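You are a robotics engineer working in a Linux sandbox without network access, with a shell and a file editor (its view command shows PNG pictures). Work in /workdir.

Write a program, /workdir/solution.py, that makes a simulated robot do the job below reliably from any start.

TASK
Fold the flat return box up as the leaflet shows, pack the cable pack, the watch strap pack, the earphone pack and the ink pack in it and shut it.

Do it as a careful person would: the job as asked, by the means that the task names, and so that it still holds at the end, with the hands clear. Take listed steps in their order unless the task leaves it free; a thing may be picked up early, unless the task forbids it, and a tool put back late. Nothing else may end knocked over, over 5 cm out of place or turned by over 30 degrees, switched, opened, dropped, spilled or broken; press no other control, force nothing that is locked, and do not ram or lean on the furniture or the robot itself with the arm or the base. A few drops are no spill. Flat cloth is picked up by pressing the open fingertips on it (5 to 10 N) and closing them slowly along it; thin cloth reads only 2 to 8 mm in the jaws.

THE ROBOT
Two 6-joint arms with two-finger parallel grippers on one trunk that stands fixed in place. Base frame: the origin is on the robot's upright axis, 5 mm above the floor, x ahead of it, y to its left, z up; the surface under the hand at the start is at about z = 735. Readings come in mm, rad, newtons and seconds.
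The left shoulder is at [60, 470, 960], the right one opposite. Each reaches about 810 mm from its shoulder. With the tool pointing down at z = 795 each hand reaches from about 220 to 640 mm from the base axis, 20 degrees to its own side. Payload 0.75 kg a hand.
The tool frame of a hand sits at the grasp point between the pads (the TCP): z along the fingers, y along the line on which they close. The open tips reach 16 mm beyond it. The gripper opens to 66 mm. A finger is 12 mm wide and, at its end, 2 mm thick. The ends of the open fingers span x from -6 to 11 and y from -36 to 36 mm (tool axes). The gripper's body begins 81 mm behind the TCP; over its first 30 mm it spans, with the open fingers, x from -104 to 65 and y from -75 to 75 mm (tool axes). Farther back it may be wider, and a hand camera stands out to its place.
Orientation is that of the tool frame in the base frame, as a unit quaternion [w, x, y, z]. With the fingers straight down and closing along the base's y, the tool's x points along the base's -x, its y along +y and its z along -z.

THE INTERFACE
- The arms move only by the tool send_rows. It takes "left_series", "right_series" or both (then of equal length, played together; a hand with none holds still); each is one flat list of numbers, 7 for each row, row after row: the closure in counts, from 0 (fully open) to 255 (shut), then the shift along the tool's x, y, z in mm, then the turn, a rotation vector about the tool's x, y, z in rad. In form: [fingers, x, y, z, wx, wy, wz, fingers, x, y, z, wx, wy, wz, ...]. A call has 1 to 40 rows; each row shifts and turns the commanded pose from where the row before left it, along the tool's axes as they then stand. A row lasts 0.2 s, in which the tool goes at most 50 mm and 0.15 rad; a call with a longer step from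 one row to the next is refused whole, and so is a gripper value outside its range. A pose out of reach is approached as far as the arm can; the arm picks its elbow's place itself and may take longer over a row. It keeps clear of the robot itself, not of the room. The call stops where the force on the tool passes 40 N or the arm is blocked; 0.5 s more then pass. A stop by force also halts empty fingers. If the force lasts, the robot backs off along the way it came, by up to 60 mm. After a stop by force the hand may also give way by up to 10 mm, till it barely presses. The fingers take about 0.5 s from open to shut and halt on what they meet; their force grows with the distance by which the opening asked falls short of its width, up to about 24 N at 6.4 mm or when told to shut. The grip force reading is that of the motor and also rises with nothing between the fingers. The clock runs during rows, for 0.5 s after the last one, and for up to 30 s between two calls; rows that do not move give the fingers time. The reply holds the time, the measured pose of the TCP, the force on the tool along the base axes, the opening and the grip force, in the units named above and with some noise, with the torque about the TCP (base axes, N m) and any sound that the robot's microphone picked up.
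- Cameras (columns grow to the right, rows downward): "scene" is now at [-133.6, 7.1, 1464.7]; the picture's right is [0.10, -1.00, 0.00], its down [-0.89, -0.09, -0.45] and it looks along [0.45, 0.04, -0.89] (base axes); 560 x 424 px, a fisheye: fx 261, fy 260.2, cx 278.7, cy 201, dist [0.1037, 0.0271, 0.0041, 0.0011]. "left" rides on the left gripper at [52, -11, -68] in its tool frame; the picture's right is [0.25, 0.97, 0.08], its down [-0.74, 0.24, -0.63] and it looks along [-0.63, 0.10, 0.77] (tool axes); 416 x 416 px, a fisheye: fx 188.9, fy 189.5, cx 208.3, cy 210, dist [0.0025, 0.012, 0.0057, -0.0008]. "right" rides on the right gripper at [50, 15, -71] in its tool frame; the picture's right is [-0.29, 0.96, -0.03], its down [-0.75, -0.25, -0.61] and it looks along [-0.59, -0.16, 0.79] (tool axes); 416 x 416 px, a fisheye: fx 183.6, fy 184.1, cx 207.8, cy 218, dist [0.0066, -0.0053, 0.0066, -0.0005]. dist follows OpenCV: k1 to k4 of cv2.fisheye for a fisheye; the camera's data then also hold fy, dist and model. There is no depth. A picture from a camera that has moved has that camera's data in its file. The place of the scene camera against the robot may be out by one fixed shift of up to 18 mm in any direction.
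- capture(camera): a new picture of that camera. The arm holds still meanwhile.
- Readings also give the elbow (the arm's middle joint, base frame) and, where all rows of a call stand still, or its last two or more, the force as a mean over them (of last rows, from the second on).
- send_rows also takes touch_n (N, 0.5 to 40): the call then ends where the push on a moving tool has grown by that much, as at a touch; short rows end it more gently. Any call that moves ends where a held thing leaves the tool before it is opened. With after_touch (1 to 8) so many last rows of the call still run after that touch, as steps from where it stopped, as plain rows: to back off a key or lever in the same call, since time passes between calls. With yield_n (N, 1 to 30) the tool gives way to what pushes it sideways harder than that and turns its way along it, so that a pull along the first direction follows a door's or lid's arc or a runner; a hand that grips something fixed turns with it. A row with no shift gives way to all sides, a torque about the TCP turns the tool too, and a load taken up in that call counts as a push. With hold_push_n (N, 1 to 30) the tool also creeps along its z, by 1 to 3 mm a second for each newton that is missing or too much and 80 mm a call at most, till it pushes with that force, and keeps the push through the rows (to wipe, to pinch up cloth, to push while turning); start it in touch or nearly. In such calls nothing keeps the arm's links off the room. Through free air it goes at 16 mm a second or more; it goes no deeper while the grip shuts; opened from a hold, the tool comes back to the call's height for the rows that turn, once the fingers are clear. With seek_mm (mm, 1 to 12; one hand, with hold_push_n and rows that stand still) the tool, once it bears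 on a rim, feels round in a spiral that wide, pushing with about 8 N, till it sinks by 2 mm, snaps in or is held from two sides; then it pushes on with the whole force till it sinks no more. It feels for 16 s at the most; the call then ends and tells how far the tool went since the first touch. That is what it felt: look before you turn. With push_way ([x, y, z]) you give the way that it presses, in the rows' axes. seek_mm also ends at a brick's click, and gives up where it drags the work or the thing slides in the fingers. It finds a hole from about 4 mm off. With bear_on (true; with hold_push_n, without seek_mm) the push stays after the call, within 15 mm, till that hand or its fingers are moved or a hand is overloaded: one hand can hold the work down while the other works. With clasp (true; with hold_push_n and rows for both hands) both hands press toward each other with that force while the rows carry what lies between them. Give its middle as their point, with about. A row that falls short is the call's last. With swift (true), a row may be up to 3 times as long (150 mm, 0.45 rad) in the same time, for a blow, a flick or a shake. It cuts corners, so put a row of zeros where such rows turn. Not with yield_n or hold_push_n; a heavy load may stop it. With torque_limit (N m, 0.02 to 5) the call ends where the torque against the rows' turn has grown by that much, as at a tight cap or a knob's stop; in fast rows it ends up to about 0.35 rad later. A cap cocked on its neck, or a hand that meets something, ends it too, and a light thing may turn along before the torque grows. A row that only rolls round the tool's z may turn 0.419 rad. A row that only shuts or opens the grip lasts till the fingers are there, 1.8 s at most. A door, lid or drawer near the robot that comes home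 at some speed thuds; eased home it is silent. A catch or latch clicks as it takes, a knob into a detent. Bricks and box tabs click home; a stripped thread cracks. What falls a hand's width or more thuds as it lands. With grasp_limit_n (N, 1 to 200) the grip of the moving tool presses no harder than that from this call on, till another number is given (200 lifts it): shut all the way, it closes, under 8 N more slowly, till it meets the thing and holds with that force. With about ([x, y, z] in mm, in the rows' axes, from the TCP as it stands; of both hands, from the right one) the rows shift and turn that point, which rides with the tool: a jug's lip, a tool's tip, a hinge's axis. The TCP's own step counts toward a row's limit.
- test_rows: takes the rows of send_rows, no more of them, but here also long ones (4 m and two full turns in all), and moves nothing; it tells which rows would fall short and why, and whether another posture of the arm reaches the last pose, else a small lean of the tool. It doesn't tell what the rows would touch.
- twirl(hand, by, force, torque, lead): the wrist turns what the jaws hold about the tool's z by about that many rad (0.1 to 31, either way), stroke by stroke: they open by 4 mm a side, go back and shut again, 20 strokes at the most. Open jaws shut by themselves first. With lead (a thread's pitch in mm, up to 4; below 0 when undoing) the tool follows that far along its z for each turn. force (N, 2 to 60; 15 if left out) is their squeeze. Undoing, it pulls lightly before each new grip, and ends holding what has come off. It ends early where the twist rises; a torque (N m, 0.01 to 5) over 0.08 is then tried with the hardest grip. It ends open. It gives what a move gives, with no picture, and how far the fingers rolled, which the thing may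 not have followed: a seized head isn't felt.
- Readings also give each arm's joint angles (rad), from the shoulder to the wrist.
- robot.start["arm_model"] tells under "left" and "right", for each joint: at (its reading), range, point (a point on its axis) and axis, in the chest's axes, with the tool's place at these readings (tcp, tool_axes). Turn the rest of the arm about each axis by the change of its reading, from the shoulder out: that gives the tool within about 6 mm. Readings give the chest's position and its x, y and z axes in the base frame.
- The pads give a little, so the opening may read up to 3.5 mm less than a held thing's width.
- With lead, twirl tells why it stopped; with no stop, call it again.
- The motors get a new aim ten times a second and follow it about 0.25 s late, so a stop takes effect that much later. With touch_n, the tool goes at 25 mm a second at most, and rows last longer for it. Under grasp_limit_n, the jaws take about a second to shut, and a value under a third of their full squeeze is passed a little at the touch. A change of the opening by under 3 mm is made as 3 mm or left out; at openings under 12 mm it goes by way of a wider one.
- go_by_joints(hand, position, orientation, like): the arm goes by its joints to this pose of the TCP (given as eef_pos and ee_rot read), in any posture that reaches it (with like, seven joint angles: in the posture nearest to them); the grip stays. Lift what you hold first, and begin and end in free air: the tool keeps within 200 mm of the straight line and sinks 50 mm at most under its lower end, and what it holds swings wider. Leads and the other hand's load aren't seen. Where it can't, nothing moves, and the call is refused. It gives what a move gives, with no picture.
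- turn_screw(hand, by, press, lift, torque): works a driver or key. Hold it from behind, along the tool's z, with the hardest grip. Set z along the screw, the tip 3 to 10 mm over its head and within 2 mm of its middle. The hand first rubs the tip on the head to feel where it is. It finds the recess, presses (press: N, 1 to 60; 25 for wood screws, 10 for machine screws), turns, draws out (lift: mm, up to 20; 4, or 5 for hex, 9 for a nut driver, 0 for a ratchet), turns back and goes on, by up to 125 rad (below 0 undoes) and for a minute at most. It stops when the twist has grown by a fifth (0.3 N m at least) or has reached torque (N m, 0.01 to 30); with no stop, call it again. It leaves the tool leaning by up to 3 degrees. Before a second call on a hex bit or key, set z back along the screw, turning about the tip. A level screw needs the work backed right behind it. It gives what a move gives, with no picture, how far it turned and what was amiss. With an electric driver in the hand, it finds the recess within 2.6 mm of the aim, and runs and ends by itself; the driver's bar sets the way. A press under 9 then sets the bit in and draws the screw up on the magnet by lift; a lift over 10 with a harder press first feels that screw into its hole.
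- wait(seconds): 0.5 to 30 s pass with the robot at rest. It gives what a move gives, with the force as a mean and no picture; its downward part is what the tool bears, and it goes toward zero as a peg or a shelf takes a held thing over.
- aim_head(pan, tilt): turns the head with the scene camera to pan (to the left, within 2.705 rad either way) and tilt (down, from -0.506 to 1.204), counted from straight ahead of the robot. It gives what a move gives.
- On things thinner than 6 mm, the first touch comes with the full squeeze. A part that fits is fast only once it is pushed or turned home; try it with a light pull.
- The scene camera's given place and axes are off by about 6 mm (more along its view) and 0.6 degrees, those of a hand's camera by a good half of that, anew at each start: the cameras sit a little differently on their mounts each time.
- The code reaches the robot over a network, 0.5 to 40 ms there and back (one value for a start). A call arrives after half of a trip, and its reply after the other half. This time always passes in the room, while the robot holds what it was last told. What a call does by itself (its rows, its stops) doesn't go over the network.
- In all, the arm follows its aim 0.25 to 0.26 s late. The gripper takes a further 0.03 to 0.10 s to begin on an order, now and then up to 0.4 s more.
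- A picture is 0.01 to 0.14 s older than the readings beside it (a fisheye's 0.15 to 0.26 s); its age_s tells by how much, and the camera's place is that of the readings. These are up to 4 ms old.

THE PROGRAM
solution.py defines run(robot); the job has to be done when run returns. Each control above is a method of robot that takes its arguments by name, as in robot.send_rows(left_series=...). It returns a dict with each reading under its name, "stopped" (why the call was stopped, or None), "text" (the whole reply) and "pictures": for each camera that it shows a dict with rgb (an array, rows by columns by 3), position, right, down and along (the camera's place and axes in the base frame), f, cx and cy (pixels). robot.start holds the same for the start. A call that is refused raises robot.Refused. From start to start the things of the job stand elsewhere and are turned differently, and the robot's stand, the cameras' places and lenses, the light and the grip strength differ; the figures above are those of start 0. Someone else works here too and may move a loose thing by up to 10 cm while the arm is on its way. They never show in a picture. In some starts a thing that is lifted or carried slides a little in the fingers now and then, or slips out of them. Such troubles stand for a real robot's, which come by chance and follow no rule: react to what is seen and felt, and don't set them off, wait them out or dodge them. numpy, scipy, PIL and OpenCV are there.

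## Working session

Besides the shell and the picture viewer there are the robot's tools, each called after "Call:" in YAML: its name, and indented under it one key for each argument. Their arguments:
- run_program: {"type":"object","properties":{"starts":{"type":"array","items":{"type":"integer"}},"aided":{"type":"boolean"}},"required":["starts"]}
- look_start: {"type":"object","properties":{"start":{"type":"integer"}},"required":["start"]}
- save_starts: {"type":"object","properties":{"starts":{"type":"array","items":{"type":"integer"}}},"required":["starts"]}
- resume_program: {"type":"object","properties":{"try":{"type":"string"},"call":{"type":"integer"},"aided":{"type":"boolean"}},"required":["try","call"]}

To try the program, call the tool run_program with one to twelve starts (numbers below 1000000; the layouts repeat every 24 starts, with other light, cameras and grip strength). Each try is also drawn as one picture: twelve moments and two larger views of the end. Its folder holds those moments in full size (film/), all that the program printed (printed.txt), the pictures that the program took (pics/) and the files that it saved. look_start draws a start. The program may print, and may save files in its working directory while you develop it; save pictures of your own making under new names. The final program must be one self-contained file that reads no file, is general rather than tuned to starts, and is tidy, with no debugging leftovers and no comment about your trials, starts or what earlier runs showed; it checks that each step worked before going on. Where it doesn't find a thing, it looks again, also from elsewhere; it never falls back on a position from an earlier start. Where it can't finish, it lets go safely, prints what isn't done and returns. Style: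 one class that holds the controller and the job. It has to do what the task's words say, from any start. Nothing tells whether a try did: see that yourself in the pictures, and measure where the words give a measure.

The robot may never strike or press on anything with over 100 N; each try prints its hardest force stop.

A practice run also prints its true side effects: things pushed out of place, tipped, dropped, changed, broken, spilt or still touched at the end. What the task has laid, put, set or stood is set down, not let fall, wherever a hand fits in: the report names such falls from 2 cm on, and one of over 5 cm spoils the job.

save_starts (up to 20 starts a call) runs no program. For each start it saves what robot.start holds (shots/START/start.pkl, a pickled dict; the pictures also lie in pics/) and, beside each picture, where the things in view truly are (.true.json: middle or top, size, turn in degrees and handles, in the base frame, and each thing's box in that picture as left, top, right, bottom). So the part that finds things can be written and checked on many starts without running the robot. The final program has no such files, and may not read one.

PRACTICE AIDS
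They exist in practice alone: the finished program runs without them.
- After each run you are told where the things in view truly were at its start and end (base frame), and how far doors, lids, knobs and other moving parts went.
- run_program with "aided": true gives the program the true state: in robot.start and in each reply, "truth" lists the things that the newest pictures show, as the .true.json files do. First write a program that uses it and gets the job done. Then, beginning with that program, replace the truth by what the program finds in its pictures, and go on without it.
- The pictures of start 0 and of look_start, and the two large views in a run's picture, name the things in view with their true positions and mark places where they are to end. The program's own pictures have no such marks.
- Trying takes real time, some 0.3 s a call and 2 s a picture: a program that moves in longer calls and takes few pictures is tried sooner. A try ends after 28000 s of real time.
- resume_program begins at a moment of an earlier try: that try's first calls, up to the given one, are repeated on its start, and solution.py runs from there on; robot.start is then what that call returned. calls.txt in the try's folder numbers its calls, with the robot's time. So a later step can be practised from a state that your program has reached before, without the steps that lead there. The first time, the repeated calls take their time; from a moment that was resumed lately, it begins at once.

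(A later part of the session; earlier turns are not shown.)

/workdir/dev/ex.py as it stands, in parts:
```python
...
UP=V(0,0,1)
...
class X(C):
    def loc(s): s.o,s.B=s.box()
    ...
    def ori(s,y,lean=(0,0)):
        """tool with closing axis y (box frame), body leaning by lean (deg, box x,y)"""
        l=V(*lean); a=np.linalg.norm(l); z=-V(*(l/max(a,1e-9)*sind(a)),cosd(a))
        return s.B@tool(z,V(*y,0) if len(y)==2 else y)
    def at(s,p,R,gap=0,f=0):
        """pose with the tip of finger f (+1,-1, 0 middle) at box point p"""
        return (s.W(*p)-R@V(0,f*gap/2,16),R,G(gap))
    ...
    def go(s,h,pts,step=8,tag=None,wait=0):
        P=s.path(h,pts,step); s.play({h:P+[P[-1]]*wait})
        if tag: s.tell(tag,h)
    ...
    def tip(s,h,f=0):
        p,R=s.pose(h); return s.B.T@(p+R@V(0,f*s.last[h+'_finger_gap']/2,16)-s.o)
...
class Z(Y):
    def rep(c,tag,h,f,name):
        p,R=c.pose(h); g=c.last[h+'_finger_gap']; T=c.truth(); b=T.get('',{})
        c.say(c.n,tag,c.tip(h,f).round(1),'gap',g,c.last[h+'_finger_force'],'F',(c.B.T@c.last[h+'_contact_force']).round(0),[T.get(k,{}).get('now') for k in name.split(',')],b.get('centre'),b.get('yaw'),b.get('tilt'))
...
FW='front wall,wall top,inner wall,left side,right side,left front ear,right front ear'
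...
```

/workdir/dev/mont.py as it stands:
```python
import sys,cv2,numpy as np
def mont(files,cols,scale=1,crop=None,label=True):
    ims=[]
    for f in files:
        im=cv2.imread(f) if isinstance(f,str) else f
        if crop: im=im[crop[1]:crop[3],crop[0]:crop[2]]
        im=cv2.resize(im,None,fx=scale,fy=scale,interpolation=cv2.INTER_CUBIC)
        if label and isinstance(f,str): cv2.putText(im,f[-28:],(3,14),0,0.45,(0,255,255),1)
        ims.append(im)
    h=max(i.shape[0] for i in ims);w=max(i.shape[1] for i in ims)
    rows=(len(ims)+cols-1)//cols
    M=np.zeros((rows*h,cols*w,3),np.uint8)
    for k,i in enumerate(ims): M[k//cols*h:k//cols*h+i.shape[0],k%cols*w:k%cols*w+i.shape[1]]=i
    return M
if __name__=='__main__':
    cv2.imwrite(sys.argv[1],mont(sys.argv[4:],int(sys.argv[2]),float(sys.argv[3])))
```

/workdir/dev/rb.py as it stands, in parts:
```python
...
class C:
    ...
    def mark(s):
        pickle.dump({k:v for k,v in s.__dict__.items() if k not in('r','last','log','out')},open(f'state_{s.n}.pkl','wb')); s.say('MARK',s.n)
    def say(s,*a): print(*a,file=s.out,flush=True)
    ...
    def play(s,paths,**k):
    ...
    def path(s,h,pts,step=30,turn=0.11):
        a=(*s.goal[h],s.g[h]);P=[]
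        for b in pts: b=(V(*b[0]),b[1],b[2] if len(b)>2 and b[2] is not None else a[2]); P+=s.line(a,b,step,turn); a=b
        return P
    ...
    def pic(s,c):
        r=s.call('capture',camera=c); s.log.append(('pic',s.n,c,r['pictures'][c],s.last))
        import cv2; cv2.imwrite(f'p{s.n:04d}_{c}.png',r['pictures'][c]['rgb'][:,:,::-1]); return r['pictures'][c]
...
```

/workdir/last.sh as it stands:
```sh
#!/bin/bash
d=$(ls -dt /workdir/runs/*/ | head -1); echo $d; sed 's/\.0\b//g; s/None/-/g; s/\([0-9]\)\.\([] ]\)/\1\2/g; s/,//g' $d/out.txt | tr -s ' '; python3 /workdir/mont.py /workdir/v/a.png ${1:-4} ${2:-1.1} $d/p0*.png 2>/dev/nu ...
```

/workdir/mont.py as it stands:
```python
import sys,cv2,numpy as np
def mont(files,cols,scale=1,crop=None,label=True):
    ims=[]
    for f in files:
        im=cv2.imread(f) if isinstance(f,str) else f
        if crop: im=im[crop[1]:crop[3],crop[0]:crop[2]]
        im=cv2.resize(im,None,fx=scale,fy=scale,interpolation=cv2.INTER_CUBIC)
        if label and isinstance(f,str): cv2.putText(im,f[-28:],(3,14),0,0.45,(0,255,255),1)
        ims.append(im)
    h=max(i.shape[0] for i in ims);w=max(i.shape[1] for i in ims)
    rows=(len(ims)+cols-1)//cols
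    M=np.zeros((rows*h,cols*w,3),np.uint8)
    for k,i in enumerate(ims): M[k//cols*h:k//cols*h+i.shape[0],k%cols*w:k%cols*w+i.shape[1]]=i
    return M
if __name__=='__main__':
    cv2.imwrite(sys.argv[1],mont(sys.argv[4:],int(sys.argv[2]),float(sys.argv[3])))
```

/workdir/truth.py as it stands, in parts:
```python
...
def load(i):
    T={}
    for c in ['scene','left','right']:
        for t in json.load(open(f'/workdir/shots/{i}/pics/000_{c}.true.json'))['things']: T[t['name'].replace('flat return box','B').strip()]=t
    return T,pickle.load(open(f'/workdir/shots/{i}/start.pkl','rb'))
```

```bash
cd /workdir && cat dev/ex.py
```

```text
from rb import *
sind=lambda a:np.sin(np.radians(a)); cosd=lambda a:np.cos(np.radians(a))
UP=V(0,0,1)
def G(gap): return float(np.clip(255*(1-gap/66),0,255))
class X(C):
    def loc(s): s.o,s.B=s.box()
    def W(s,*p): return s.o+s.B@V(*p)
    def ori(s,y,lean=(0,0)):
        """tool with closing axis y (box frame), body leaning by lean (deg, box x,y)"""
        l=V(*lean); a=np.linalg.norm(l); z=-V(*(l/max(a,1e-9)*sind(a)),cosd(a))
        return s.B@tool(z,V(*y,0) if len(y)==2 else y)
    def at(s,p,R,gap=0,f=0):
        """pose with the tip of finger f (+1,-1, 0 middle) at box point p"""
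        return (s.W(*p)-R@V(0,f*gap/2,16),R,G(gap))
    def solve(s,h,p,R):
        a=s.arm[h]; best=None
        sg=1 if h=='right' else -1
        az=sg*np.arctan2(p[1]-a.pt[0][1],p[0]-a.pt[0][0])
        for r in(-2,0,2):
            q,e=s.ik(h,p,R,V(az,.7,1.2,0,1.,r))
            sc=e+.01*abs(q[3])
            if best is None or sc<best[0]: best=(sc,q)
        return best[1],best[0]
    def fly(s,h,goal,up=None):
        """lift, go by joints, come down"""
        p,R,g=goal; p0,R0=s.goal[h]; z=max(p[2],p0[2],s.o[2]+(up or 100)); P=s.path(h,[(V(p0[0],p0[1],z),R0,None)],25)
        q0,_=s.ik(h,P[-1][0],R0,s.qd[h]); q1,e=s.solve(h,V(p[0],p[1],z),R)
        if e>1: s.say('fly unreachable',h,e,q1)
        n=int(np.ceil(np.abs(q1-q0).max()/.07))+1
        for i in range(1,n+1):
            pp,RR=true_pose(s.arm[h],q0+(q1-q0)*i/n,s.cal[h]); pp[2]=max(pp[2],z); P.append((pp,RR,g))
        P+=s.line(P[-1],goal,15); s.play({h:P})
    def go(s,h,pts,step=8,tag=None,wait=0):
        P=s.path(h,pts,step); s.play({h:P+[P[-1]]*wait})
        if tag: s.tell(tag,h)
    def hold(s,h,xy,R,gap=0,push=13):
        s.fly(h,s.at((*xy,12),R,gap)); s.settle(h,1.2)
        p,R,g=s.at((*xy,3),R,gap); rad=unit((p-s.arm[h].pt[0])*V(1,1,0))
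        s.go(h,[(p,R,g),(p-UP*push-rad*push*.25,R,g)],4,'hold'); s.loc()
    def lift(s,h,dz=90):
        p,R=s.pose(h); s.go(h,[(p+UP*5,s.goal[h][1],None)],5); s.go(h,[(p+UP*dz,s.goal[h][1],None)],25)
    def park(s,h):
        sg=1 if h=='left' else -1; p=V(330,sg*330 if h=='right' else 200,1000); s.fly(h,(p,DOWN,s.g[h]))
    def flick(s,h,hinge,out,L,R,f,push=12,to=60):
        hinge=V(*hinge,0); out=V(*out,0); P=lambda r,z:s.at(hinge+out*r+UP*z,R,66,f)
        s.fly(h,P(L+5,5)); s.settle(h)
        s.go(h,[P(L+4,-.5)],3,'dn'); 
        if s.err(h)[2]>1: s.go(h,[P(L+4,-2)],3,'dn')
        s.go(h,[P(L,0),P(L-push,0)],3,'in')
        s.play({h:[P((L-push)*cosd(a),2+(L-push*.5)*sind(a)) for a in np.arange(10,to+1,10)]}); s.tell('flick',h)
        s.go(h,[P((L+6)*cosd(to),2+(L+6)*sind(to))],8,'rel')
    def anchor(s,h):
        s.cmd[h]=s.read(h); s.qd[h]=s.q(h); s.goal[h]=s.pose(h)

    K=V(70,320,227,25,130,10)
    def rows(s,h,path):
        out=[]; s.__dict__.setdefault('F',{k:V(0,0,0) for k in H})
        for p,R,g,*F in path:
            F=F[0] if F else V(0,0,0); s.F[h]=F
            q,e=s.ik(h,p,R,s.qd[h])
            if e>1: s.say('unreachable',h,p,round(e,1),q)
            J=s.arm[h].jac(q)[2]; tau=J[:3].T@F/1000
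            s.dir[h]=np.clip(s.dir[h]+(q-s.qd[h])/0.001,-1,1); s.qd[h]=q; s.goal[h]=(p,R); s.g[h]=g
            u=(s.dir[h]+1)/2; Gv=grav(s.arm[h],q)-tau; s.qc=q+tau/s.K+(s.lead[h][0]-V(2.5,max(9.5,2.8*Gv[1]),9.5,5,3,3.5)/1000)*(1-u)+(s.lead[h][1]+V(2.5,9.5,9.5,5,3,3.5)/1000)*u
            pc,Rc=s.arm[h].fk(s.qc); p0,R0=s.cmd[h]; out.append([g,*(R0.T@(pc-p0)),*logR(R0.T@Rc)]); s.cmd[h]=(pc,Rc)
        return out
    def push(s,h,pts,F,step=8,tag=None,wait=0):
        P=s.path(h,pts,step); P=[(*p,V(*F)) for p in P+[P[-1]]*wait]; s.play({h:P})
        if tag: s.tell(tag,h)
    def tip(s,h,f=0):
        p,R=s.pose(h); return s.B.T@(p+R@V(0,f*s.last[h+'_finger_gap']/2,16)-s.o)
    def toward(s,h,xy,lean):
        d=s.B.T@(s.arm[h].pt[0]-s.W(*xy,0)); return unit(d[:2])*lean
    def hold(s,h,xy,lean=35,f=20,z=2.5):
        l=s.toward(h,xy,lean) if np.isscalar(lean) else V(*lean); y=l
        R=min((s.ori(y,l),s.ori(-y,l)),key=lambda R:abs(s.solve(h,*s.at((*xy,z),R)[:2])[0][5]))
        s.fly(h,s.at((*xy,z+10),R)); s.settle(h,1.5,2)
        P=s.path(h,[s.at((*xy,z),R)],4); s.play({h:P+[(*P[-1],-UP*f*k) for k in(.3,.6,1)]}); s.tell('hold',h); s.loc()
    def lift(s,h,dz=90):
        p,R=s.goal[h]; s.play({h:[(p,R,s.g[h]),(p+UP*4,R,s.g[h])]+s.path(h,[(p+UP*dz,R,None)],25)})
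    def side(s,h,p,out,lean=(0,0)):
        return min((1,-1),key=lambda f:abs(s.solve(h,*s.at(p,s.ori(f*out,lean))[:2])[0][5]))
    def flick(s,h,hinge,out,L,to=64,pre=16,lean=(0,0),f=None):
        hinge=V(*hinge,0); out=V(*out,0); f=f or s.side(h,hinge,out); R=s.ori(f*out,out[:2]*6+lean); P=lambda r,z:s.at(hinge+out*r+UP*z,R,66,f)
        s.fly(h,P(L+4,6)); s.settle(h,1,2)
        s.push(h,[P(L+4,-.5)],-UP*3,3,'dn'); z=s.tip(h,f)[2]; s.say('   tip',s.tip(h,f)); o=s.B@out
        s.play({h:[P(L+3,z+.5),P(L,z+.5),(*P(L,z+.5),-o*4),(*P(L,z+.5),-o*6),(*P(L,z),-o*6-UP*5)]}); s.tell('in',h); s.say('   tip',s.tip(h,f))
        rad=lambda a:o*cosd(a)+UP*sind(a)
        s.play({h:[(*P(L,z),-o*pre*.7),(*P(L,z),-o*pre)]+[(*P(L*cosd(a),z+L*sind(a)),-rad(a)*pre*min(1,1.4-a/60)+3*rad(a+90)) for a in np.arange(8,to+1,8)]}); s.tell('flick',h); s.say('   tip',s.tip(h,f))
        s.go(h,[P((L+3)*cosd(to-10),(L+3)*sind(to-10)),P(L+6,25)],8,'rel'); s.loc()
        return f
    def sweep(s,h,hinge,out,pts,f,tag='sweep',lean=(0,0),gap=66):
        hinge=V(*hinge,0); out=V(*out,0)
        s.go(h,[s.at(hinge+out*r+UP*z,s.ori(f*out,out[:2]*t+lean),gap,f) for r,z,t in pts],6,tag); s.say('   tip',s.tip(h,f))
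def arc(r,angs,t): return [(r*cosd(a),1.5+r*sind(a),t) for a in angs]
class Y(X):
    def park(s,h):
        sg=1 if h=='left' else -1; p=V(350,-400 if h=='right' else 220,940); s.fly(h,(p,DOWN,s.g[h]))
    def carry(s,h,p,out,lean,sites):
        out=V(*out,0); f=s.side(h,p,out,out[:2]*lean); R=s.ori(f*out,out[:2]*lean); s.fly(h,s.at(p,R,30)); s.move(h,*s.goal[h],255,wait=2); s.tell('grip',h)
        p,R=s.goal[h]; pl=s.B.T@(p-s.o)+UP*2; Rl=s.B.T@R
        s.go(h,[(V(x,y,s.o[2])+Rz(a)@pl,Rz(a)@Rl,None) for x,y,a in sites],15,'carry')
        s.move(h,*s.goal[h],G(30),wait=1); s.lift(h); s.loc()
    def now(s,k): return s.truth()[k]['now']
    def ear(s,h,sx,sy,sig,shut=9,r=34):
        u=V(sx*cosd(sig),0,sind(sig)); n=V(-sx*sind(sig),0,cosd(sig)); root=V(sx*86.5,sy*65.6,1.5)+u*25
        out=V(sx,0,0); lean=out[:2]*(90-sig); f=s.side(h,root,out,lean); R=s.ori(f*out,lean)
        def P(e,gap,rr=r,dz=0): return s.at(root+rr*(cosd(e)*V(0,sy,0)+sind(e)*n)+u*dz,R,gap,-f)
        s.fly(h,P(-35,50,dz=35)); s.go(h,[P(-35,50)]+[P(e,50) for e in range(-20,125,20)],8,'swing'); s.pic(h)
        mid=root-V(0,sy*r*.85,0)
        for gap in (30,20,13,shut): s.go(h,[s.at(mid-n*1.5,R,gap,f)],5,f'pinch{gap}')
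        s.pic(h)
        s.go(h,[s.at(mid-n*6,R,40,f)]+[P(e,50) for e in (120,100,80,60,45)]+[P(45,50,dz=60)],8,'back'); s.loc()
    def ear(s,h,sx,sy,sig,to=162,r=40,depth=13):
        u=V(sx*cosd(sig),0,sind(sig)); n=V(-sx*sind(sig),0,cosd(sig)); root=V(sx*86.5,sy*65.6,1.5)+u*(43-depth)
        def P(e,gap,f,dz=0):
            d=cosd(e)*V(0,sy,0)+sind(e)*n; R=s.B@tool(-u,f*np.cross(u,d)); return (*s.at(root+r*d+u*dz,R)[:2],G(gap))
        f=min((1,-1),key=lambda f:abs(s.solve(h,*P(to/2,0,f)[:2])[0][5]))
        s.fly(h,P(0,40,f,30)); s.settle(h,1,2); s.go(h,[P(0,40,f)]); s.go(h,[P(0,0,f)],wait=2,tag='grip')
        s.go(h,[P(e,0,f) for e in np.linspace(0,90,7)],tag='90'); s.go(h,[P(e,0,f) for e in np.linspace(90,to,6)],tag='end'); s.call('wait',seconds=5)
        s.go(h,[P(e,0,f) for e in np.linspace(to,90,6)],tag='90'); s.go(h,[P(90,30,f)],wait=1); s.go(h,[P(90,30,f,70)],20,'up'); s.loc()
    def flick(s,h,hinge,out,L,to=64,pre=16,lean=(0,0),f=None,spiral=0,roll=0,da=8):
        hinge=V(*hinge,0); out=V(*out,0); f=f or s.side(h,hinge,out); P=lambda r,z,t=6:s.at(hinge+out*r+UP*z,s.ori(f*out,out[:2]*t+lean),66,f)
        s.fly(h,P(L+4,6)); s.settle(h,1,2)
        s.push(h,[P(L+4,-.5)],-UP*2,3,'dn'); z=s.tip(h,f)[2]; s.say('   tip',s.tip(h,f)); o=s.B@out
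        s.play({h:[P(L+3,z+.5),P(L,z+.5),(*P(L,z+.5),-o*4),(*P(L,z+.5),-o*6),(*P(L,z),-o*6-UP*5)]}); s.tell('in',h); s.say('   tip',s.tip(h,f))
        L=(s.tip(h,f)-hinge)@out
        rad=lambda a:o*cosd(a)+UP*sind(a)
        s.play({h:[(*P(L,z),-o*pre*.7),(*P(L,z),-o*pre)]+[(*P((L-spiral*a/to)*cosd(a),z+(L-spiral*a/to)*sind(a),6+roll*a/to),-rad(a)*pre*min(1,1.4-a/60)+3*rad(a+90)) for a in np.arange(da,to+1,da)]}); s.tell('flick',h); s.say('   tip',s.tip(h,f))
        return f
    def joints(s,h):
        q=s.q(h); J=s.arm[h].jac(q)[2]; tau=J[:3].T@V(*s.last[h+'_contact_force'])/1000+J[3:].T@V(*s.last[h+'_wrist_torque'])
        qc,_=s.arm[h].ik(*s.cmd[h],q); s.say('   dq',((qc-q)*1000).round(0),'tau',(-tau).round(2),'qd-q',((s.qd[h]-q)*1000).round(0),'dir',s.dir[h].round(0),'G',grav(s.arm[h],q)[1:3].round(1))
    def chain(s,t,h,f):
        T=s.truth(); g=lambda k:T.get(k,{}).get('now',np.nan); a=np.array([g(k) for k in('front wall','wall top','inner wall')]); b=T.get('',{})
        s.say(s.n,t,s.tip(h,f).round(1),'chain',a,'sides',g('left side'),g('right side'),'ears',g('left front ear'),g('right front ear'),b.get('centre'),b.get('yaw'),b.get('tilt'),(s.B.T@s.last[h+'_contact_force']).round(0),s.last[h+'_finger_gap'])
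class Z(Y):
    def rep(c,tag,h,f,name):
        p,R=c.pose(h); g=c.last[h+'_finger_gap']; T=c.truth(); b=T.get('',{})
        c.say(c.n,tag,c.tip(h,f).round(1),'gap',g,c.last[h+'_finger_force'],'F',(c.B.T@c.last[h+'_contact_force']).round(0),[T.get(k,{}).get('now') for k in name.split(',')],b.get('centre'),b.get('yaw'),b.get('tilt'))
    def pinch(c,h,name,hinge,out,L,N=26,sq=6,to=48,a=9,steps=((2,5,9,13,18,24),(28,32,36),(40,44,48),(54,))):
        hinge=V(*hinge,0); out=V(*out,0); f=c.side(h,hinge,out); gap=L+a; R=lambda t:c.ori(f*out,out[:2]*t)
        PB=lambda r,z,t: c.at(hinge+out*r+UP*z,R(t),gap,f)
        c.fly(h,PB(L+4,6,6)); c.settle(h,1,2); c.go(h,[PB(L+4,.3,6),PB(L-3,.3,6)],3); c.rep('in',h,f,name)
        sh=(c.tip(h,f)-hinge)@out-L; c.o=c.o+c.B@out*sh
        A=c.tip(h,-f); A[2]=3; t0=np.degrees(2.3/gap)
        PA=lambda t,n,g,ask: (*c.at(A,R(t),g,-f)[:2],G(ask),-UP*n-c.B@out*n*.22)
        c.play({h:[PA(4,0,gap,gap),PA(t0,3,gap,gap),PA(t0,8,gap,gap),PA(t0,14,gap,gap)]}); c.rep('press',h,f,name)
        A[2]=c.tip(h,-f)[2]
        c.play({h:[PA(t0,N,gap,gap),PA(t0,N,gap-1,gap-sq)]}); c.rep('close',h,f,name); ask=gap-sq
        if c.last[h+'_finger_gap']-ask<3.4: ask-=3; c.play({h:[PA(t0,N,gap-3,ask)]}); c.rep('close',h,f,name)
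        A[:2]=c.tip(h,-f)[:2]; a=c.last[h+'_finger_gap']-L
        def S(sig,n=N,more=0):
            e=V(a+L*cosd(sig),L*sind(sig)-2.3); g=np.linalg.norm(e)+more; return PA(-np.degrees(np.arctan2(e[1],e[0])),n,g,g if more else ask)
        for A_ in steps:
            A_=[x for x in A_ if x<=to]
            if A_: c.play({h:[S(x) for x in A_]}); c.rep(A_[-1],h,f,name)
        c.play({h:[S(to-7,22),S(to-14,18),S(to-21,14),S(to-26,10),S(to-26,6,4),S(to-26,0,4)]}); c.rep('open',h,f,name)
        return f
    def roll(c,h,name,hinge,out,L,f,s0=27,t=40,site=None,to=141,flat=176):
        hinge=V(*hinge,1.5); out=V(*out,0); R=lambda t:c.ori(f*out,out[:2]*t); u=lambda a:out*cosd(a)+UP*sind(a)
        edge=hinge+L*u(s0)+1.5*u(s0-90); d=min(22,(edge[2]-2)/cosd(t)); r=L-d
        tipB=edge-d*u(90-t); p,RR=c.goal[h]
        c.go(h,[(p+UP*8,RR,None),c.at(edge+UP*10+out*12,R(0),40,f),c.at(edge+out*8,R(t),22,f),c.at(tipB+out*10+UP*2,R(t),22,f)],8); c.rep('near',h,f,name); c.settle(h,1,2)
        c.go(h,[c.at(tipB+out*4,R(t),22,f),c.at(tipB-out*9,R(t),22,f)],4); c.rep('under',h,f,name)
        c.go(h,[(*c.goal[h],255)],wait=1); c.rep('shut',h,f,name); c.pic(h)
        c.o=c.o+c.B@out*((c.tip(h)+d*u(90-t)-edge)@out)
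        P=lambda a,dz=0:c.at(hinge+r*u(a)+UP*dz,R(90-a))
        c.go(h,[P(90-t)],5); c.rep('grip',h,f,name)
        c.push(h,[P(a) for a in np.linspace(90-t,90,4)],-UP*2); c.rep('90',h,f,name); r=c.tip(h)[2]-1.5
        if site:
            c.go(h,[P(90,2)]); c.o=V(site[0],site[1],c.o[2]); c.B=Rz(site[2]); c.go(h,[P(90,2)],15); c.rep('site',h,f,name)
        c.go(h,[P(a) for a in np.linspace(90,to,6)]); c.rep('to',h,f,name); c.mark()
        if flat:
            c.o=c.o+c.B@out*((c.tip(h)-hinge-r*u(to))@out)*0
            Q=lambda a,t,g:c.at(hinge+r*u(a)+1.5*u(a-90),R(t),g,f); g=L-r+9
            c.go(h,[Q(to+2,90-to+6,7),Q(to+6,-32,12),Q(to+12,-15,g),Q(to+18,0,g)],4); c.rep('pivot',h,f,name)
            c.go(h,[Q(168,8,g),Q(flat,14,g)],3); c.rep('flat',h,f,name); c.push(h,[Q(flat,14,g)],-UP*14); c.rep('flat',h,f,name); c.pic(h)
            c.go(h,[Q(a,10,g) for a in(165,150,130,110,95,85)],6); p,RR=c.goal[h]; c.go(h,[(p+UP*70,RR,None)],20); c.rep('end',h,f,name)
        c.pic(h); c.loc()
    def crimp(c,h,name,hinge,out,L,f,s0,s1,a,d1=None,N=20,sq=2.5,z0=3,pic=False,press=0):
        hinge=V(*hinge,0); out=V(*out,0); R=lambda t:c.ori(f*out,out[:2]*t); u=lambda a:V(cosd(a),sind(a))
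        A=hinge-out*a+UP*3; E=lambda s,r=L:V(a,-1.5)+r*u(s)+1.5*u(s-90)
        d0=E(s0)[1] if d1 is None else d1
        def geo(s):
            e=E(s); D=np.linalg.norm(e); t=np.degrees(np.arctan2(e[1],e[0])-np.arcsin(min(1,d0/D))); g=np.sqrt(max(D*D-d0*d0,0))
            b=E(s,L-d0); tb=np.degrees(np.arctan2(b[1],b[0]))
            return (t,g) if s<90+tb else (tb,np.linalg.norm(b))
        PA=lambda t,n,g,ask,dz=0: (*c.at(A+UP*dz,R(-t),g,-f)[:2],G(ask),-UP*n)
        S=lambda s,n=N,q=sq:PA(geo(s)[0],n,geo(s)[1],geo(s)[1]-q)
        t,g=geo(s0); g0=min(66,g+6); c.say('crimp',[(s,*np.round(geo(s))) for s in np.linspace(s0,s1,6)])
        p,RR=c.goal[h]; c.go(h,[(p+UP*3,RR,None),PA(t,0,g0,g0,4)[:3]],6); c.settle(h,1.5,1)
        c.play({h:[PA(t,0,g0,g0),PA(t,5,g0,g0),PA(t,12,g0,g0),PA(t,N,g0,g0)]}); c.rep('press',h,-f,name)
        ss=np.linspace(s0,s1,int((s1-s0)/6)+1)
        for part in np.array_split(ss,3): c.play({h:[S(s) for s in part]}); c.rep('%d'%part[-1],h,-f,name)
        if press: t,g=geo(s1); c.play({h:[PA(t-press,N,g,g)]*2}); c.rep('flat',h,f,name)
        if s1>136: c.call('wait',seconds=12)
        if pic: c.pic(h)
        rest=.62*s1-5 if s1>100 else .55*s1-5; ss=np.linspace(s1,rest,int((s1-rest)/8)+1); t,g=geo(rest); g0=min(66,g+5)
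        c.play({h:[S(s,N*.8,1) for s in ss[1:]]+[PA(t,8,g0,g0),PA(t,0,g0,g0)]}); c.rep('back',h,-f,name)
    def crimp(c,h,name,hinge,out,L,f,s0,s1,a=None,cap=38,N=20,sq=2.5,pic=False,press=0):
        hinge=V(*hinge,0); out=V(*out,0); R=lambda t:c.ori(f*out,out[:2]*t); u=lambda a:V(cosd(a),sind(a))
        a=min(a or 99,63-L*cosd(s0)-1.5*sind(s0))
        A=hinge-out*a+UP*3; E=lambda s,r=L:V(a,-1.5)+r*u(s)+1.5*u(s-90)
        d0=E(s0)[1]
        def geo(s):
            e=E(s); t=np.degrees(np.arctan2(e[1],e[0])-np.arcsin(min(1,d0/np.linalg.norm(e))))
            b=E(s,.6*L); tb=np.degrees(np.arctan2(b[1],b[0]))
            t=min(cap,max(t,(s-s0)*.6),tb if s>100 else 99) if s0>55 else (t if s<=110 else np.interp(s,(110,160),(geo(110)[0],46)))
            return t,(e@u(t) if s<90+t else e@u(s-90)/sind(s-t))
        PA=lambda t,n,g,ask,dz=0: (*c.at(A+UP*dz,R(-t),g,-f)[:2],G(ask),-UP*n)
        S=lambda s,n=N,q=sq:PA(geo(s)[0],n,geo(s)[1],geo(s)[1]-q)
        t,g=geo(s0); g0=min(66,g+6); c.say('crimp',np.array([(s,*geo(s)) for s in np.linspace(s0,s1,7)]).round().tolist())
        p,RR=c.goal[h]; c.go(h,[(p+UP*3,RR,None),PA(t,0,g0,g0,4)[:3]],6); c.settle(h,1.5,1)
        c.play({h:[PA(t,0,g0,g0),PA(t,5,g0,g0),PA(t,12,g0,g0),PA(t,N,g0,g0)]}); c.rep('press',h,-f,name)
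        ss=np.linspace(s0,s1,int((s1-s0)/6)+1)
        for part in np.array_split(ss,3): c.play({h:[S(s) for s in part]}); c.rep('%d'%part[-1],h,-f,name)
        if press: t,g=geo(s1); c.play({h:[PA(t-press,N,g,g)]*2}); c.rep('flat',h,f,name)
        if s1>136: c.call('wait',seconds=12)
        if pic: c.pic(h)
        rest=.62*s1-5 if s1>100 else .55*s1-5; ss=np.linspace(s1,rest,int((s1-rest)/8)+1); t,g=geo(rest); g0=min(66,g+5)
        c.play({h:[S(s,N*.8,1) for s in ss[1:]]+[PA(t,8,g0,g0),PA(t,0,g0,g0)]}); c.rep('back',h,-f,name)
    def fold(c,h,name,hinge,out,L,to=165,press=0):
        a=(h,name,hinge,out,L)
        for k in range(3):
            f=c.pinch(*a); c.pic(h); c.pic('scene'); c.loc()
            if c.now(name)>15: break
        assert c.now(name)>15
        c.crimp(*a,f,20,86); c.loc(); c.crimp(*a,f,43,135); c.loc()
        if to>135: c.crimp(*a,f,76,to,L+4,press=press); c.loc()
        c.lift(h); c.pic(h); c.mark()
FW='front wall,wall top,inner wall,left side,right side,left front ear,right front ear'
def chainpt(phi,th,r,n=0):
    """point on the inner wall, r from its hinge, n toward its inner face"""
    u=lambda a:V(0,-cosd(a),sind(a)); return V(0,-69,1.5)+45.2*u(phi)+6.5*u((phi+th)/2)+r*u(th)+n*u(th+90)
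def chain3(phi,top,th,r,n=0):
    u=lambda a:V(0,-cosd(a),sind(a)); return V(0,-69,1.5)+45.2*u(phi)+6.5*u(phi+top)+r*u(th)+n*u(th+90)
def front1(c,h='right'):
    a=(h,FW,(0,-117.5),(0,-1),46.5)
    for k in range(3):
        f=c.pinch(*a,to=40); c.pic(h); c.loc()
        if c.now('inner wall')+c.now('wall top')>10: break
    out=V(0,-1,0); R=lambda t:c.ori(f*out,out[:2]*t); B=lambda y,z,t,g=22:c.at((0,y,z),R(t),g,f)
    p,RR=c.goal[h]; c.go(h,[(p+UP*8,RR,G(60)),B(-174,26,0,40),B(-170,15,40),B(-162,5,45)]); c.settle(h,1,2)
    c.go(h,[B(-162,3,45),B(-146,3,45)],4); c.rep('under',h,f,FW)
    c.go(h,[B(-144,15,52),B(-142,25,62),B(-108,25,62)],5); c.rep('deep',h,f,FW); c.mark()
    c.go(h,[B(-108,27,62,6),B(-108,27,62,0)],wait=1); c.rep('shut',h,f,FW)
    u=lambda a:out*cosd(a)+UP*sind(a); P=lambda a:c.at(V(0,-69,1.5)+38*u(a),R(90-a))
    c.push(h,[P(a) for a in (40,50)],-UP*3,6); c.rep(50,h,0,FW); A=c.tip(h,-f); c.mark()
    T=lambda t,g:c.at(A,R(40-t),g,-f)
    for A_ in((10,20,30,40),(50,60,70)): c.push(h,[T(t,3+7*sind(t)) for t in A_],c.B@u(-40)*3,6); c.rep(A_[-1],h,-f,FW)
    c.call('wait',seconds=3); c.mark()
    c.go(h,[T(40,10),T(35,20)]); p,RR=c.goal[h]; c.go(h,[(p-RR[:,2]*70,RR,None)],15); c.rep('out',h,-f,FW); c.mark()
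def front2(c,h='right',ph=87,r0=28):
    out=V(0,-1,0); f=np.sign((c.B.T@c.goal[h][1][:,1])@out); R=lambda t:c.ori(f*out,out[:2]*t)
    def S(phi,top,th,w=None,r=r0,n=None):
        p=chain3(phi,top,th,r,n or (-2.5 if th<170 else -1.5)); return c.at(p,R(np.clip(115-th,0,45)),p[1]+70.5+w if w is not None else np.clip((th-90)*.6,0,46),-f)
    c.go(h,[S(37,14,67,r=80,n=-8),S(22,18,52,r=62,n=-8)],15); c.settle(h,1,2); c.go(h,[S(22,18,52,n=-8)]); c.rep('at',h,-f,FW)
    for P in([(25,18,58),(40,16,76),(50,20,90),(60,22,104),(70,25,120),(78,28,135),(ph-4,32,150)],[(ph-2,40,165),(ph,47,180,12)],[(ph,55,195,10),(ph,62,210,7)],[(ph,68,222,4),(88,75,235,1)],[(89,80,247,-1)],[(90,85,258,-3)],[(90,90,270,-4)]):
        c.go(h,[S(*p) for p in P],4); c.rep(P[-1],h,-f,FW); c.mark()
        if c.last['stopped']: return
    c.go(h,[(*c.goal[h],255)],wait=1); c.rep('shut',h,-f,FW); c.pic(h); c.mark()
    c.go(h,[(*c.goal[h],G(30))],wait=1); c.rep('open',h,-f,FW); c.mark()
```

```bash
cd /workdir && ls shots/4 shots/4/pics && python3 -c "
import json
T=json.load(open('shots/4/pics/000_scene.true.json'))
for t in (T if isinstance(T,list) else T.get('things',T)): print(t)
" | cut -c1-420; cat runs/057_start4/printed.txt | tail -20; cat runs/057_start4/out.txt; cat runs/056_start4/out.txt | cut -c1-200
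```

```text
shots/4:
pics
start.pkl

shots/4/pics:
000_left.json
000_left.png
000_left.true.json
000_right.json
000_right.png
000_right.true.json
000_scene.json
000_scene.png
000_scene.true.json
{'name': 'flat return box', 'centre': [315.0, -120.0, 736.0], 'size': [173.0, 138.0, 3.0], 'yaw': -89.0, 'tilt': 0, 'foot_top_z': [734.0, 737.0], 'box': [204, 284, 273, 343]}
{'name': 'cable pack', 'centre': [302.0, 94.0, 747.0], 'size': [38.0, 69.0, 17.0], 'yaw': -144.0, 'tilt': 0, 'foot_top_z': [738.0, 755.0], 'box': [155, 325, 184, 354]}
{'name': 'flat return box inside', 'top': [317.0, -120.0, 737.0], 'size': [146.0, 101.0], 'yaw': -89.0}
{'name': 'watch strap pack', 'centre': [304.0, 173.0, 747.0], 'size': [32.0, 70.0, 18.0], 'yaw': -143.0, 'tilt': 0, 'foot_top_z': [738.0, 756.0], 'box': [128, 332, 157, 362]}
{'name': 'earphone pack', 'centre': [401.0, 96.0, 748.0], 'size': [45.0, 54.0, 20.0], 'yaw': 105.0, 'tilt': 0, 'foot_top_z': [738.0, 758.0], 'box': [152, 298, 174, 323]}
{'name': 'ink pack', 'centre': [413.0, 186.0, 748.0], 'size': [39.0, 53.0, 19.0], 'yaw': 105.0, 'tilt': 0, 'foot_top_z': [738.0, 757.0], 'box': [125, 305, 144, 328]}
{'name': 'flat return box back wall', 'centre': [407.0, -119.0, 736.0], 'moves': 'turns', 'axis': [0.01, -1.0, 0.0], 'pivot': [384.0, -119.0, 736.0], 'now': -0.0, 'shut_open': [90.0, 0.0], 'box': [201, 275, 255, 305]}
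{'name': 'flat return box right side', 'centre': [317.0, -229.0, 736.0], 'moves': 'turns', 'axis': [-1.0, -0.01, 0.0], 'pivot': [316.0, -206.0, 736.0], 'now': 0.0, 'shut_open': [90.0, 0.0], 'box': [256, 281, 287, 320]}
{'name': 'flat return box front wall', 'centre': [223.0, -121.0, 736.0], 'moves': 'turns', 'axis': [-0.01, 1.0, 0.0], 'pivot': [246.0, -121.0, 736.0], 'now': -0.0, 'shut_open': [90.0, 0.0], 'box': [217, 319, 278, 352]}
{'name': 'flat return box left side', 'centre': [314.0, -11.0, 736.0], 'moves': 'turns', 'axis': [1.0, 0.01, 0.0], 'pivot': [314.0, -33.0, 736.0], 'now': 0.0, 'shut_open': [90.0, 0.0], 'box': [191, 305, 218, 347]}
{'name': 'flat return box wall top', 'centre': [198.0, -122.0, 736.0], 'moves': 'turns', 'axis': [-0.01, 1.0, 0.0], 'pivot': [201.0, -122.0, 736.0], 'now': -0.0, 'shut_open': [90.0, 0.0]}
{'name': 'flat return box right back ear', 'centre': [408.0, -227.0, 736.0], 'handles': [[427.0, -223.0, 736.0]], 'moves': 'turns', 'axis': [0.01, -1.0, 0.0], 'pivot': [383.0, -229.0, 736.0], 'now': 0.0, 'shut_open': [90.0, 0.0], 'box': [251, 270, 267, 286]}
{'name': 'flat return box right front ear', 'centre': [223.0, -230.0, 736.0], 'handles': [[200.0, -226.0, 736.0]], 'moves': 'turns', 'axis': [-0.01, 1.0, 0.0], 'pivot': [251.0, -231.0, 736.0], 'now': -0.0, 'shut_open': [90.0, 0.0], 'box': [275, 314, 292, 328]}
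{'name': 'flat return box left back ear', 'centre': [405.0, -10.0, 736.0], 'handles': [[424.0, -18.0, 736.0]], 'moves': 'turns', 'axis': [0.01, -1.0, 0.0], 'pivot': [379.0, -9.0, 736.0], 'now': 0.0, 'shut_open': [90.0, 0.0], 'box': [189, 292, 204, 310]}
{'name': 'flat return box inner wall', 'centre': [172.0, -122.0, 736.0], 'handles': [[158.0, -122.0, 736.0]], 'moves': 'turns', 'axis': [-0.01, 1.0, 0.0], 'pivot': [194.0, -122.0, 736.0], 'now': 0.0, 'shut_open': [90.0, 0.0]}
{'name': 'flat return box left front ear', 'centre': [219.0, -12.0, 736.0], 'handles': [[197.0, -22.0, 736.0]], 'moves': 'turns', 'axis': [-0.01, 1.0, 0.0], 'pivot': [248.0, -11.0, 736.0], 'now': -0.0, 'shut_open': [90.0, 0.0], 'box': [203, 341, 221, 356]}
161 (28, 11) [  4.2 -62.2  31.8] gap 15.1 31.5 F [ 5.  1. -1.] [88.6, 96.3, 62.5, None, 90.1, 89.5, 89.5] [371.0, -311.0, 738.0] 11.0 2
MARK 161
162 (29, 0) [  3.8 -62.2  33. ] gap 15.1 31.4 F [ 6.  2. -2.] [88.6, 96.2, 62.6, None, 90.1, 89.5, 89.5] [370.0, -311.0, 739.0] 10.0 2
MARK 162
163 (24, 0) [  3.6 -63.4  28.1] gap 15.4 31.1 F [2. 0. 5.] [88.6, 96.1, 62.7, None, 90.1, 89.5, 89.5] [370.0, -312.0, 736.0] 10.0 0
MARK 163
164 (19, 0) [  3.7 -63.6  27.9] gap 15.4 31.2 F [-6.  1. 21.] [88.6, 96.1, 62.7, None, 90.1, 89.5, 89.5] [370.0, -312.0, 736.0] 10.0 0
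MARK 164
165 (22, 14) [  3.6 -63.6  27.8] gap 15.7 11.5 F [-2.  1.  7.] [88.6, 96.1, 62.7, None, 90.1, 89.5, 89.5] [370.0, -312.0, 736.0] 10.0 0
MARK 165
166 (22, 30) [  3.7 -63.   27.8] gap 30.0 0.6 F [1. 1. 2.] [87.9, 92.7, 49.9, None, 90.1, 89.5, 89.5] [370.0, -312.0, 736.0] 10.0 0
MARK 166
154 at [   0.3 -139.8   39.2] gap 0.0 25.3 F [ 1. -0.  1.] [25.9, 23.4, 10.0, None, None, 88.6, 88.8] [371.0, -311.0, 736.0] 11.0 0
155 (83, 32, 150) [  3.7 -52.6  71.8] gap 35.6 0.0 F [ 1. -1.  3.] [84.4, 36.8, 15.5, None, None, 88.9, 88.9] [371.0, -311.0, 736.0] 11.0 0
MARK 155
156 (87, 47, 180, 12) [  3.8 -38.   57.2] gap 44.8 0.1 F [ 1. -0.  6.] [90.6, 54.0, 22.3, None, 86.0, 92.7, 93.0] [371.0, -311.0, 736.0] 11.0 0
MARK 156
157 (87, 62, 210, 7) [  3.7 -39.   41.1] gap 37.0 0.1 F [0. 1. 6.] [87.0, 84.3, 23.0, None, 88.2, 90.6, 90.7] [371.0, -311.0, 736.0] 11.0 0
MARK 157
158 (88, 75, 235, 1) [  4.3 -46.2  32.5] gap 24.4 1.1 F [-2.  1. 11.] [90.6, 98.5, 31.2, None, 90.2, 91.7, 91.0] [371.0, -311.0, 736.0] 11.0 0
MARK 158
159 (89, 80, 247, -1) [  4.9 -50.8  28.4] gap 19.6 2.9 F [-1. -1. 10.] [90.5, 97.5, 51.6, None, 90.2, 91.0, 90.7] [371.0, -311.0, 736.0] 11.0 0
MARK 159
160 (90, 85, 258, -3) [  5.  -55.6  27.1] gap 15.7 28.9 F [-3. -2. 17.] [88.6, 96.4, 62.4, None, 90.2, 89.5, 89.5] [371.0, -311.0, 736.0] 11.0 0
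MARK 160
161 (90, 90, 270, -4) [  5.  -55.5  27.1] gap 15.7 29.5 F [-3. -0. 20.] [88.6, 96.4, 62.4, None, 90.2, 89.5, 89.5] [371.0, -311.0, 736.0] 11.0 0
MARK 161
162 shut [  5.  -55.6  27.1] gap 15.7 29.9 F [-3. -1. 18.] [88.6, 96.4, 62.4, None, 90.2, 89.5, 89.5] [371.0, -311.0, 736.0] 11.0 0
MARK 163
164 open [  4.  -46.9  21.9] gap 30.0 0.9 F [1. 1. 3.] [88.3, 95.9, 52.6, None, 90.2, 89.5, 89.5] [371.0, -311.0, 736.0] 11.0 0
MARK 164
```

View /workdir/start0/pics/000_scene.png

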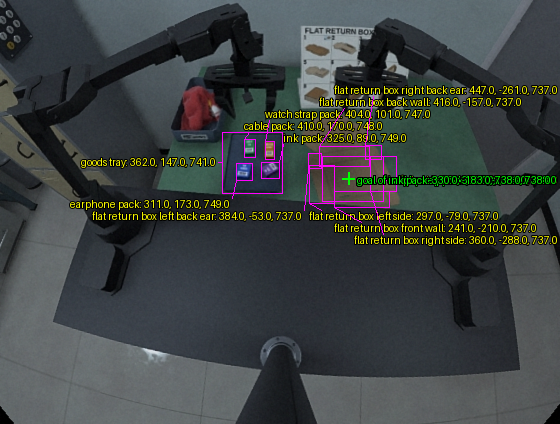

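```bash
cd /workdir && tail -12 runs/051_start4/out.txt | cut -c1-180; cat >> dev/ex.py <<'EOF'
def latch(c,h='right',x0=-25,z0=22,Fo=9):
    out=V(0,-1,0); f=np.sign((c.B.T@c.goal[h][1][:,1])@out); R0=c.B.T@c.ori(f*out); t0=c.tip(h,-f); y0=t0[1]+.5
    def P(psi,tilt,lean,g,x,z,Fo=Fo,Fd=0):
        R=Rx(-lean)@Rz(psi)@Rx(-tilt)@R0; p=V(x,y0+6*abs(R[1,0]),z)
        return (*c.at(p,c.B@R,g,-f),c.B@out*Fo-UP*Fd)
    c.play({h:[P(0,25*k,0,9+57*k,t0[0],t0[2]+(z0+4-t0[2])*k,4) for k in np.linspace(0,1,10)]}); c.rep('open',h,-f,FW)
    c.play({h:[P(77*k,25+5*k,10*k,66,t0[0],z0+4,4) for k in np.linspace(0,1,14)]}); c.rep('turn',h,-f,FW); c.say(c.tip(h,f)); c.pic(h)
    Q=lambda z,Fd,Fo=Fo:P(77,30,10,66,t0[0],z,Fo,Fd)
    c.play({h:[Q(z0+4,0),Q(z0+3,0)]}); c.rep('push',h,-f,FW); c.mark()
    for z,F in((z0,0),(z0-2,8),(z0-3,16),(z0-3,24),(z0-3,30)):
        c.play({h:[Q(z,F)]*2}); c.rep(F,h,f,FW)
    c.pic(h); c.play({h:[Q(z0-3,15,3),Q(z0-3,0,0),Q(z0+3,0,0)]}); c.rep('off',h,f,FW)
    p,R=c.goal[h]; c.go(h,[(p-c.B@out*20,R,None),(p-c.B@out*20+UP*60,R,None)]); c.rep('away',h,f,FW); c.pic(h); c.mark()
EOF
cat > solution.py <<'EOF'
import sys; sys.path.insert(0,'/workdir/dev')
from ex import *
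def run(robot):
    c=Z(robot,state=('051_start4',191)); h='right'; c.pic(h); c.loc(); c.rep('start',h,0,FW)
    latch(c)
EOF
```

```text
MARK 189
   >> stopped in row 4 (right hand): the held thing left the tool; the commanded pose is now the measured one
190 (12, 12) [ -1.  -65.9  13.7] gap 12.6 2.9 F [2. 1. 0.] [90.4, 53.0, 120.3, None, 87.6, 89.9, 89.9] [369.0, -312.0, 736.0] 10.0 0
MARK 190
191 (12, 0) [  3.1 -66.7  13.8] gap 8.1 31.3 F [ 2. -0. -0.] [90.6, 57.2, 122.0, None, 87.7, 90.0, 90.0] [371.0, -311.0, 736.0] 11.0 0
MARK 191
192 (7, 0) [  3.4 -67.   13.3] gap 8.1 31.8 F [-7. -1. 16.] [90.6, 58.3, 121.0, None, 87.7, 90.0, 90.0] [371.0, -311.0, 736.0] 11.0 0
MARK 192
193 (9, 13) [  2.2 -67.3  11.4] gap 11.8 5.5 F [ 3.  0. -3.] [90.5, 52.7, 121.5, None, 87.5, 89.9, 89.9] [371.0, -313.0, 736.0] 11.0 0
MARK 193
194 (9, 20) [  2.6 -66.8  12. ] gap 20.2 1.5 F [ 3. -1. -1.] [89.5, 47.0, 115.2, None, 87.4, 89.6, 89.6] [372.0, -316.0, 736.0] 11.0 0
MARK 194
```

Call:
resume_program:
  try: "051_start4"
  call: 191
  aided: true

```text
start 4: the program ran to its end; ended at 356 s after 14 calls; force stops 1, the hardest at 44 N; side effects: none; picture: runs/058_start4/film.png
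truly, at the start (base frame, mm): flat return box middle [315.0, -120.0, 736.0], turned -89.0 degrees; cable pack middle [302.0, 94.0, 747.0], turned -144.0 degrees; flat return box inside top [317.0, -120.0, 737.0], turned -89.0 degrees; watch strap pack middle [304.0, 173.0, 747.0], turned -143.0 degrees; earphone pack middle [401.0, 96.0, 748.0], turned 105.0 degrees; ink pack middle [413.0, 186.0, 748.0], turned 105.0 degrees; flat return box back wall middle [407.0, -119.0, 736.0], turned to -0.0 degrees (shut 90.0, open 0.0); flat return box right side middle [317.0, -229.0, 736.0], turned to 0.0 degrees (shut 90.0, open 0.0); flat return box front wall middle [223.0, -121.0, 736.0], turned to -0.0 degrees (shut 90.0, open 0.0); flat return box left side middle [314.0, -11.0, 736.0], turned to 0.0 degrees (shut 90.0, open 0.0); flat return box wall top middle [198.0, -122.0, 736.0], turned to -0.0 degrees (shut 90.0, open 0.0); flat return box right back ear middle [408.0, -227.0, 736.0], turned to 0.0 degrees (shut 90.0, open 0.0); flat return box right front ear middle [223.0, -230.0, 736.0], turned to -0.0 degrees (shut 90.0, open 0.0); flat return box left back ear middle [405.0, -10.0, 736.0], turned to 0.0 degrees (shut 90.0, open 0.0); flat return box inner wall middle [172.0, -122.0, 736.0], turned to 0.0 degrees (shut 90.0, open 0.0); flat return box left front ear middle [219.0, -12.0, 736.0], turned to -0.0 degrees (shut 90.0, open 0.0)
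truly, at the end (base frame, mm): flat return box middle [374.0, -332.0, 736.0], turned 9.0 degrees; cable pack middle [302.0, 94.0, 747.0], turned -144.0 degrees; flat return box inside top [374.0, -330.0, 737.0], turned 9.0 degrees; watch strap pack middle [304.0, 173.0, 747.0], turned -143.0 degrees; earphone pack middle [401.0, 96.0, 748.0], turned 105.0 degrees; ink pack middle [413.0, 186.0, 748.0], turned 105.0 degrees; flat return box lid middle [346.0, -156.0, 736.0], turned to 0.0 degrees (shut 90.0, open 0.0); flat return box left lid wing middle [248.0, -169.0, 736.0], turned to 0.3 degrees (shut 90.0, open 0.0); flat return box back wall middle [360.0, -241.0, 736.0], turned to -0.0 degrees (shut 90.0, open 0.0); flat return box lid flap middle [333.0, -75.0, 736.0], turned to 0.0 degrees (shut 90.0, open 0.0); flat return box left back ear middle [269.0, -257.0, 758.0], turned to -4.0 degrees (shut 90.0, open 0.0); flat return box inner wall middle [388.0, -420.0, 786.0], turned to 71.1 degrees (shut 90.0, open 0.0); flat return box right front ear middle [447.0, -385.0, 763.0], turned to 93.1 degrees (shut 90.0, open 0.0); flat return box right side middle [464.0, -318.0, 758.0], turned to 78.9 degrees (shut 90.0, open 0.0); flat return box right lid wing middle [443.0, -138.0, 736.0], turned to 0.1 degrees (shut 90.0, open 0.0); flat return box wall top middle [391.0, -435.0, 769.0], turned to 27.2 degrees (shut 90.0, open 0.0)
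truly, parts that move: flat return box back wall turns from 90 (shut) to 0 (open) degrees: -0 at the start, -0.8 to 2.1 on the way, -0 at the end; flat return box right side turns from 90 (shut) to 0 (open) degrees: 0 at the start, 0 to 144.3 on the way, 78.9 at the end; flat return box front wall turns from 90 (shut) to 0 (open) degrees: -0 at the start, -0.1 to 90.7 on the way, 41 at the end; flat return box left side turns from 90 (shut) to 0 (open) degrees: 0 at the start, 0 to 144.3 on the way, 80 at the end; flat return box wall top turns from 90 (shut) to 0 (open) degrees: -0 at the start, -0 to 57.2 on the way, 27.2 at the end; flat return box right back ear turns from 90 (shut) to 0 (open) degrees: 0 at the start, -19.3 to 0 on the way, -6.3 at the end; flat return box right front ear turns from 90 (shut) to 0 (open) degrees: -0 at the start, -19.4 to 158.6 on the way, 93.1 at the end; flat return box left back ear turns from 90 (shut) to 0 (open) degrees: 0 at the start, -14.4 to 0.1 on the way, -4 at the end
```

```bash
cd /workdir && ./last.sh 4 0.9
```

```text
/workdir/runs/058_start4/
192 start [ 3.3 -65.8 13.9] gap 8.1 31.2 F [1 0 0] [90.6 57.2 122 - 87.7 90 90] [371 -311 736] 11 0
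193 open [ 9.7 -72.8 30.9] gap 65.8 0 F [-2 -1 2] [51.8 27.1 71.1 - - 88.3 88.3] [381 -328 736] 11 0
194 turn [ 8.7 -65.6 31.5] gap 65.8 0 F [ 3 1 -2] [51.8 27.1 71.1 - 78.9 88.3 88.3] [381 -328 736] 11 0
[ 63.39 -73.35 67.19]
196 push [ 7.7 -75.4 30.1] gap 66.1 0.3 F [ 0 -0 3] [42.2 27.2 73 - 78.9 88.3 88.3] [381 -328 736] 11 0
MARK 196
197 0 [ 62 -85.8 62.6] gap 66.1 0.7 F [ 0 -1 2] [40.2 27.4 77.8 - 78.9 88.3 88.3] [381 -328 736] 11 0
198 8 [ 58.9 -87.1 56.6] gap 66.1 0.4 F [1 1 2] [38.6 29.7 84.5 - 78.9 88.3 88.3] [379 -332 736] 10 0
199 16 [ 56 -86.9 52.5] gap 66.1 0.8 F [2 0 6] [38 30.8 88.7 - 80.2 89.1 90.1] [378 -333 736] 9 0
200 24 [ 51.4 -88.6 47.4] gap 66.1 0.5 F [2 0 5] [35.8 32.4 94.5 - 83.6 95 97] [374 -335 736] 9 0
201 30 [ 50.4 -88.2 46.3] gap 66.1 0.7 F [3 0 8] [35.5 32.7 95.6 - 85.1 95.3 97.4] [374 -335 736] 9 0
203 off [ 61.1 -67.8 64.1] gap 65.8 0 F [-1 -0 -2] [41 27.2 71.1 - 79 92.2 93.2] [374 -332 736] 9 0
204 away [ 60.6 -43.9 126.1] gap 65.8 0.1 F [-0 0 -2] [- 27.2 71.1 - 78.9 - 93.1] [374 -332 736] 9 0
MARK 205
```

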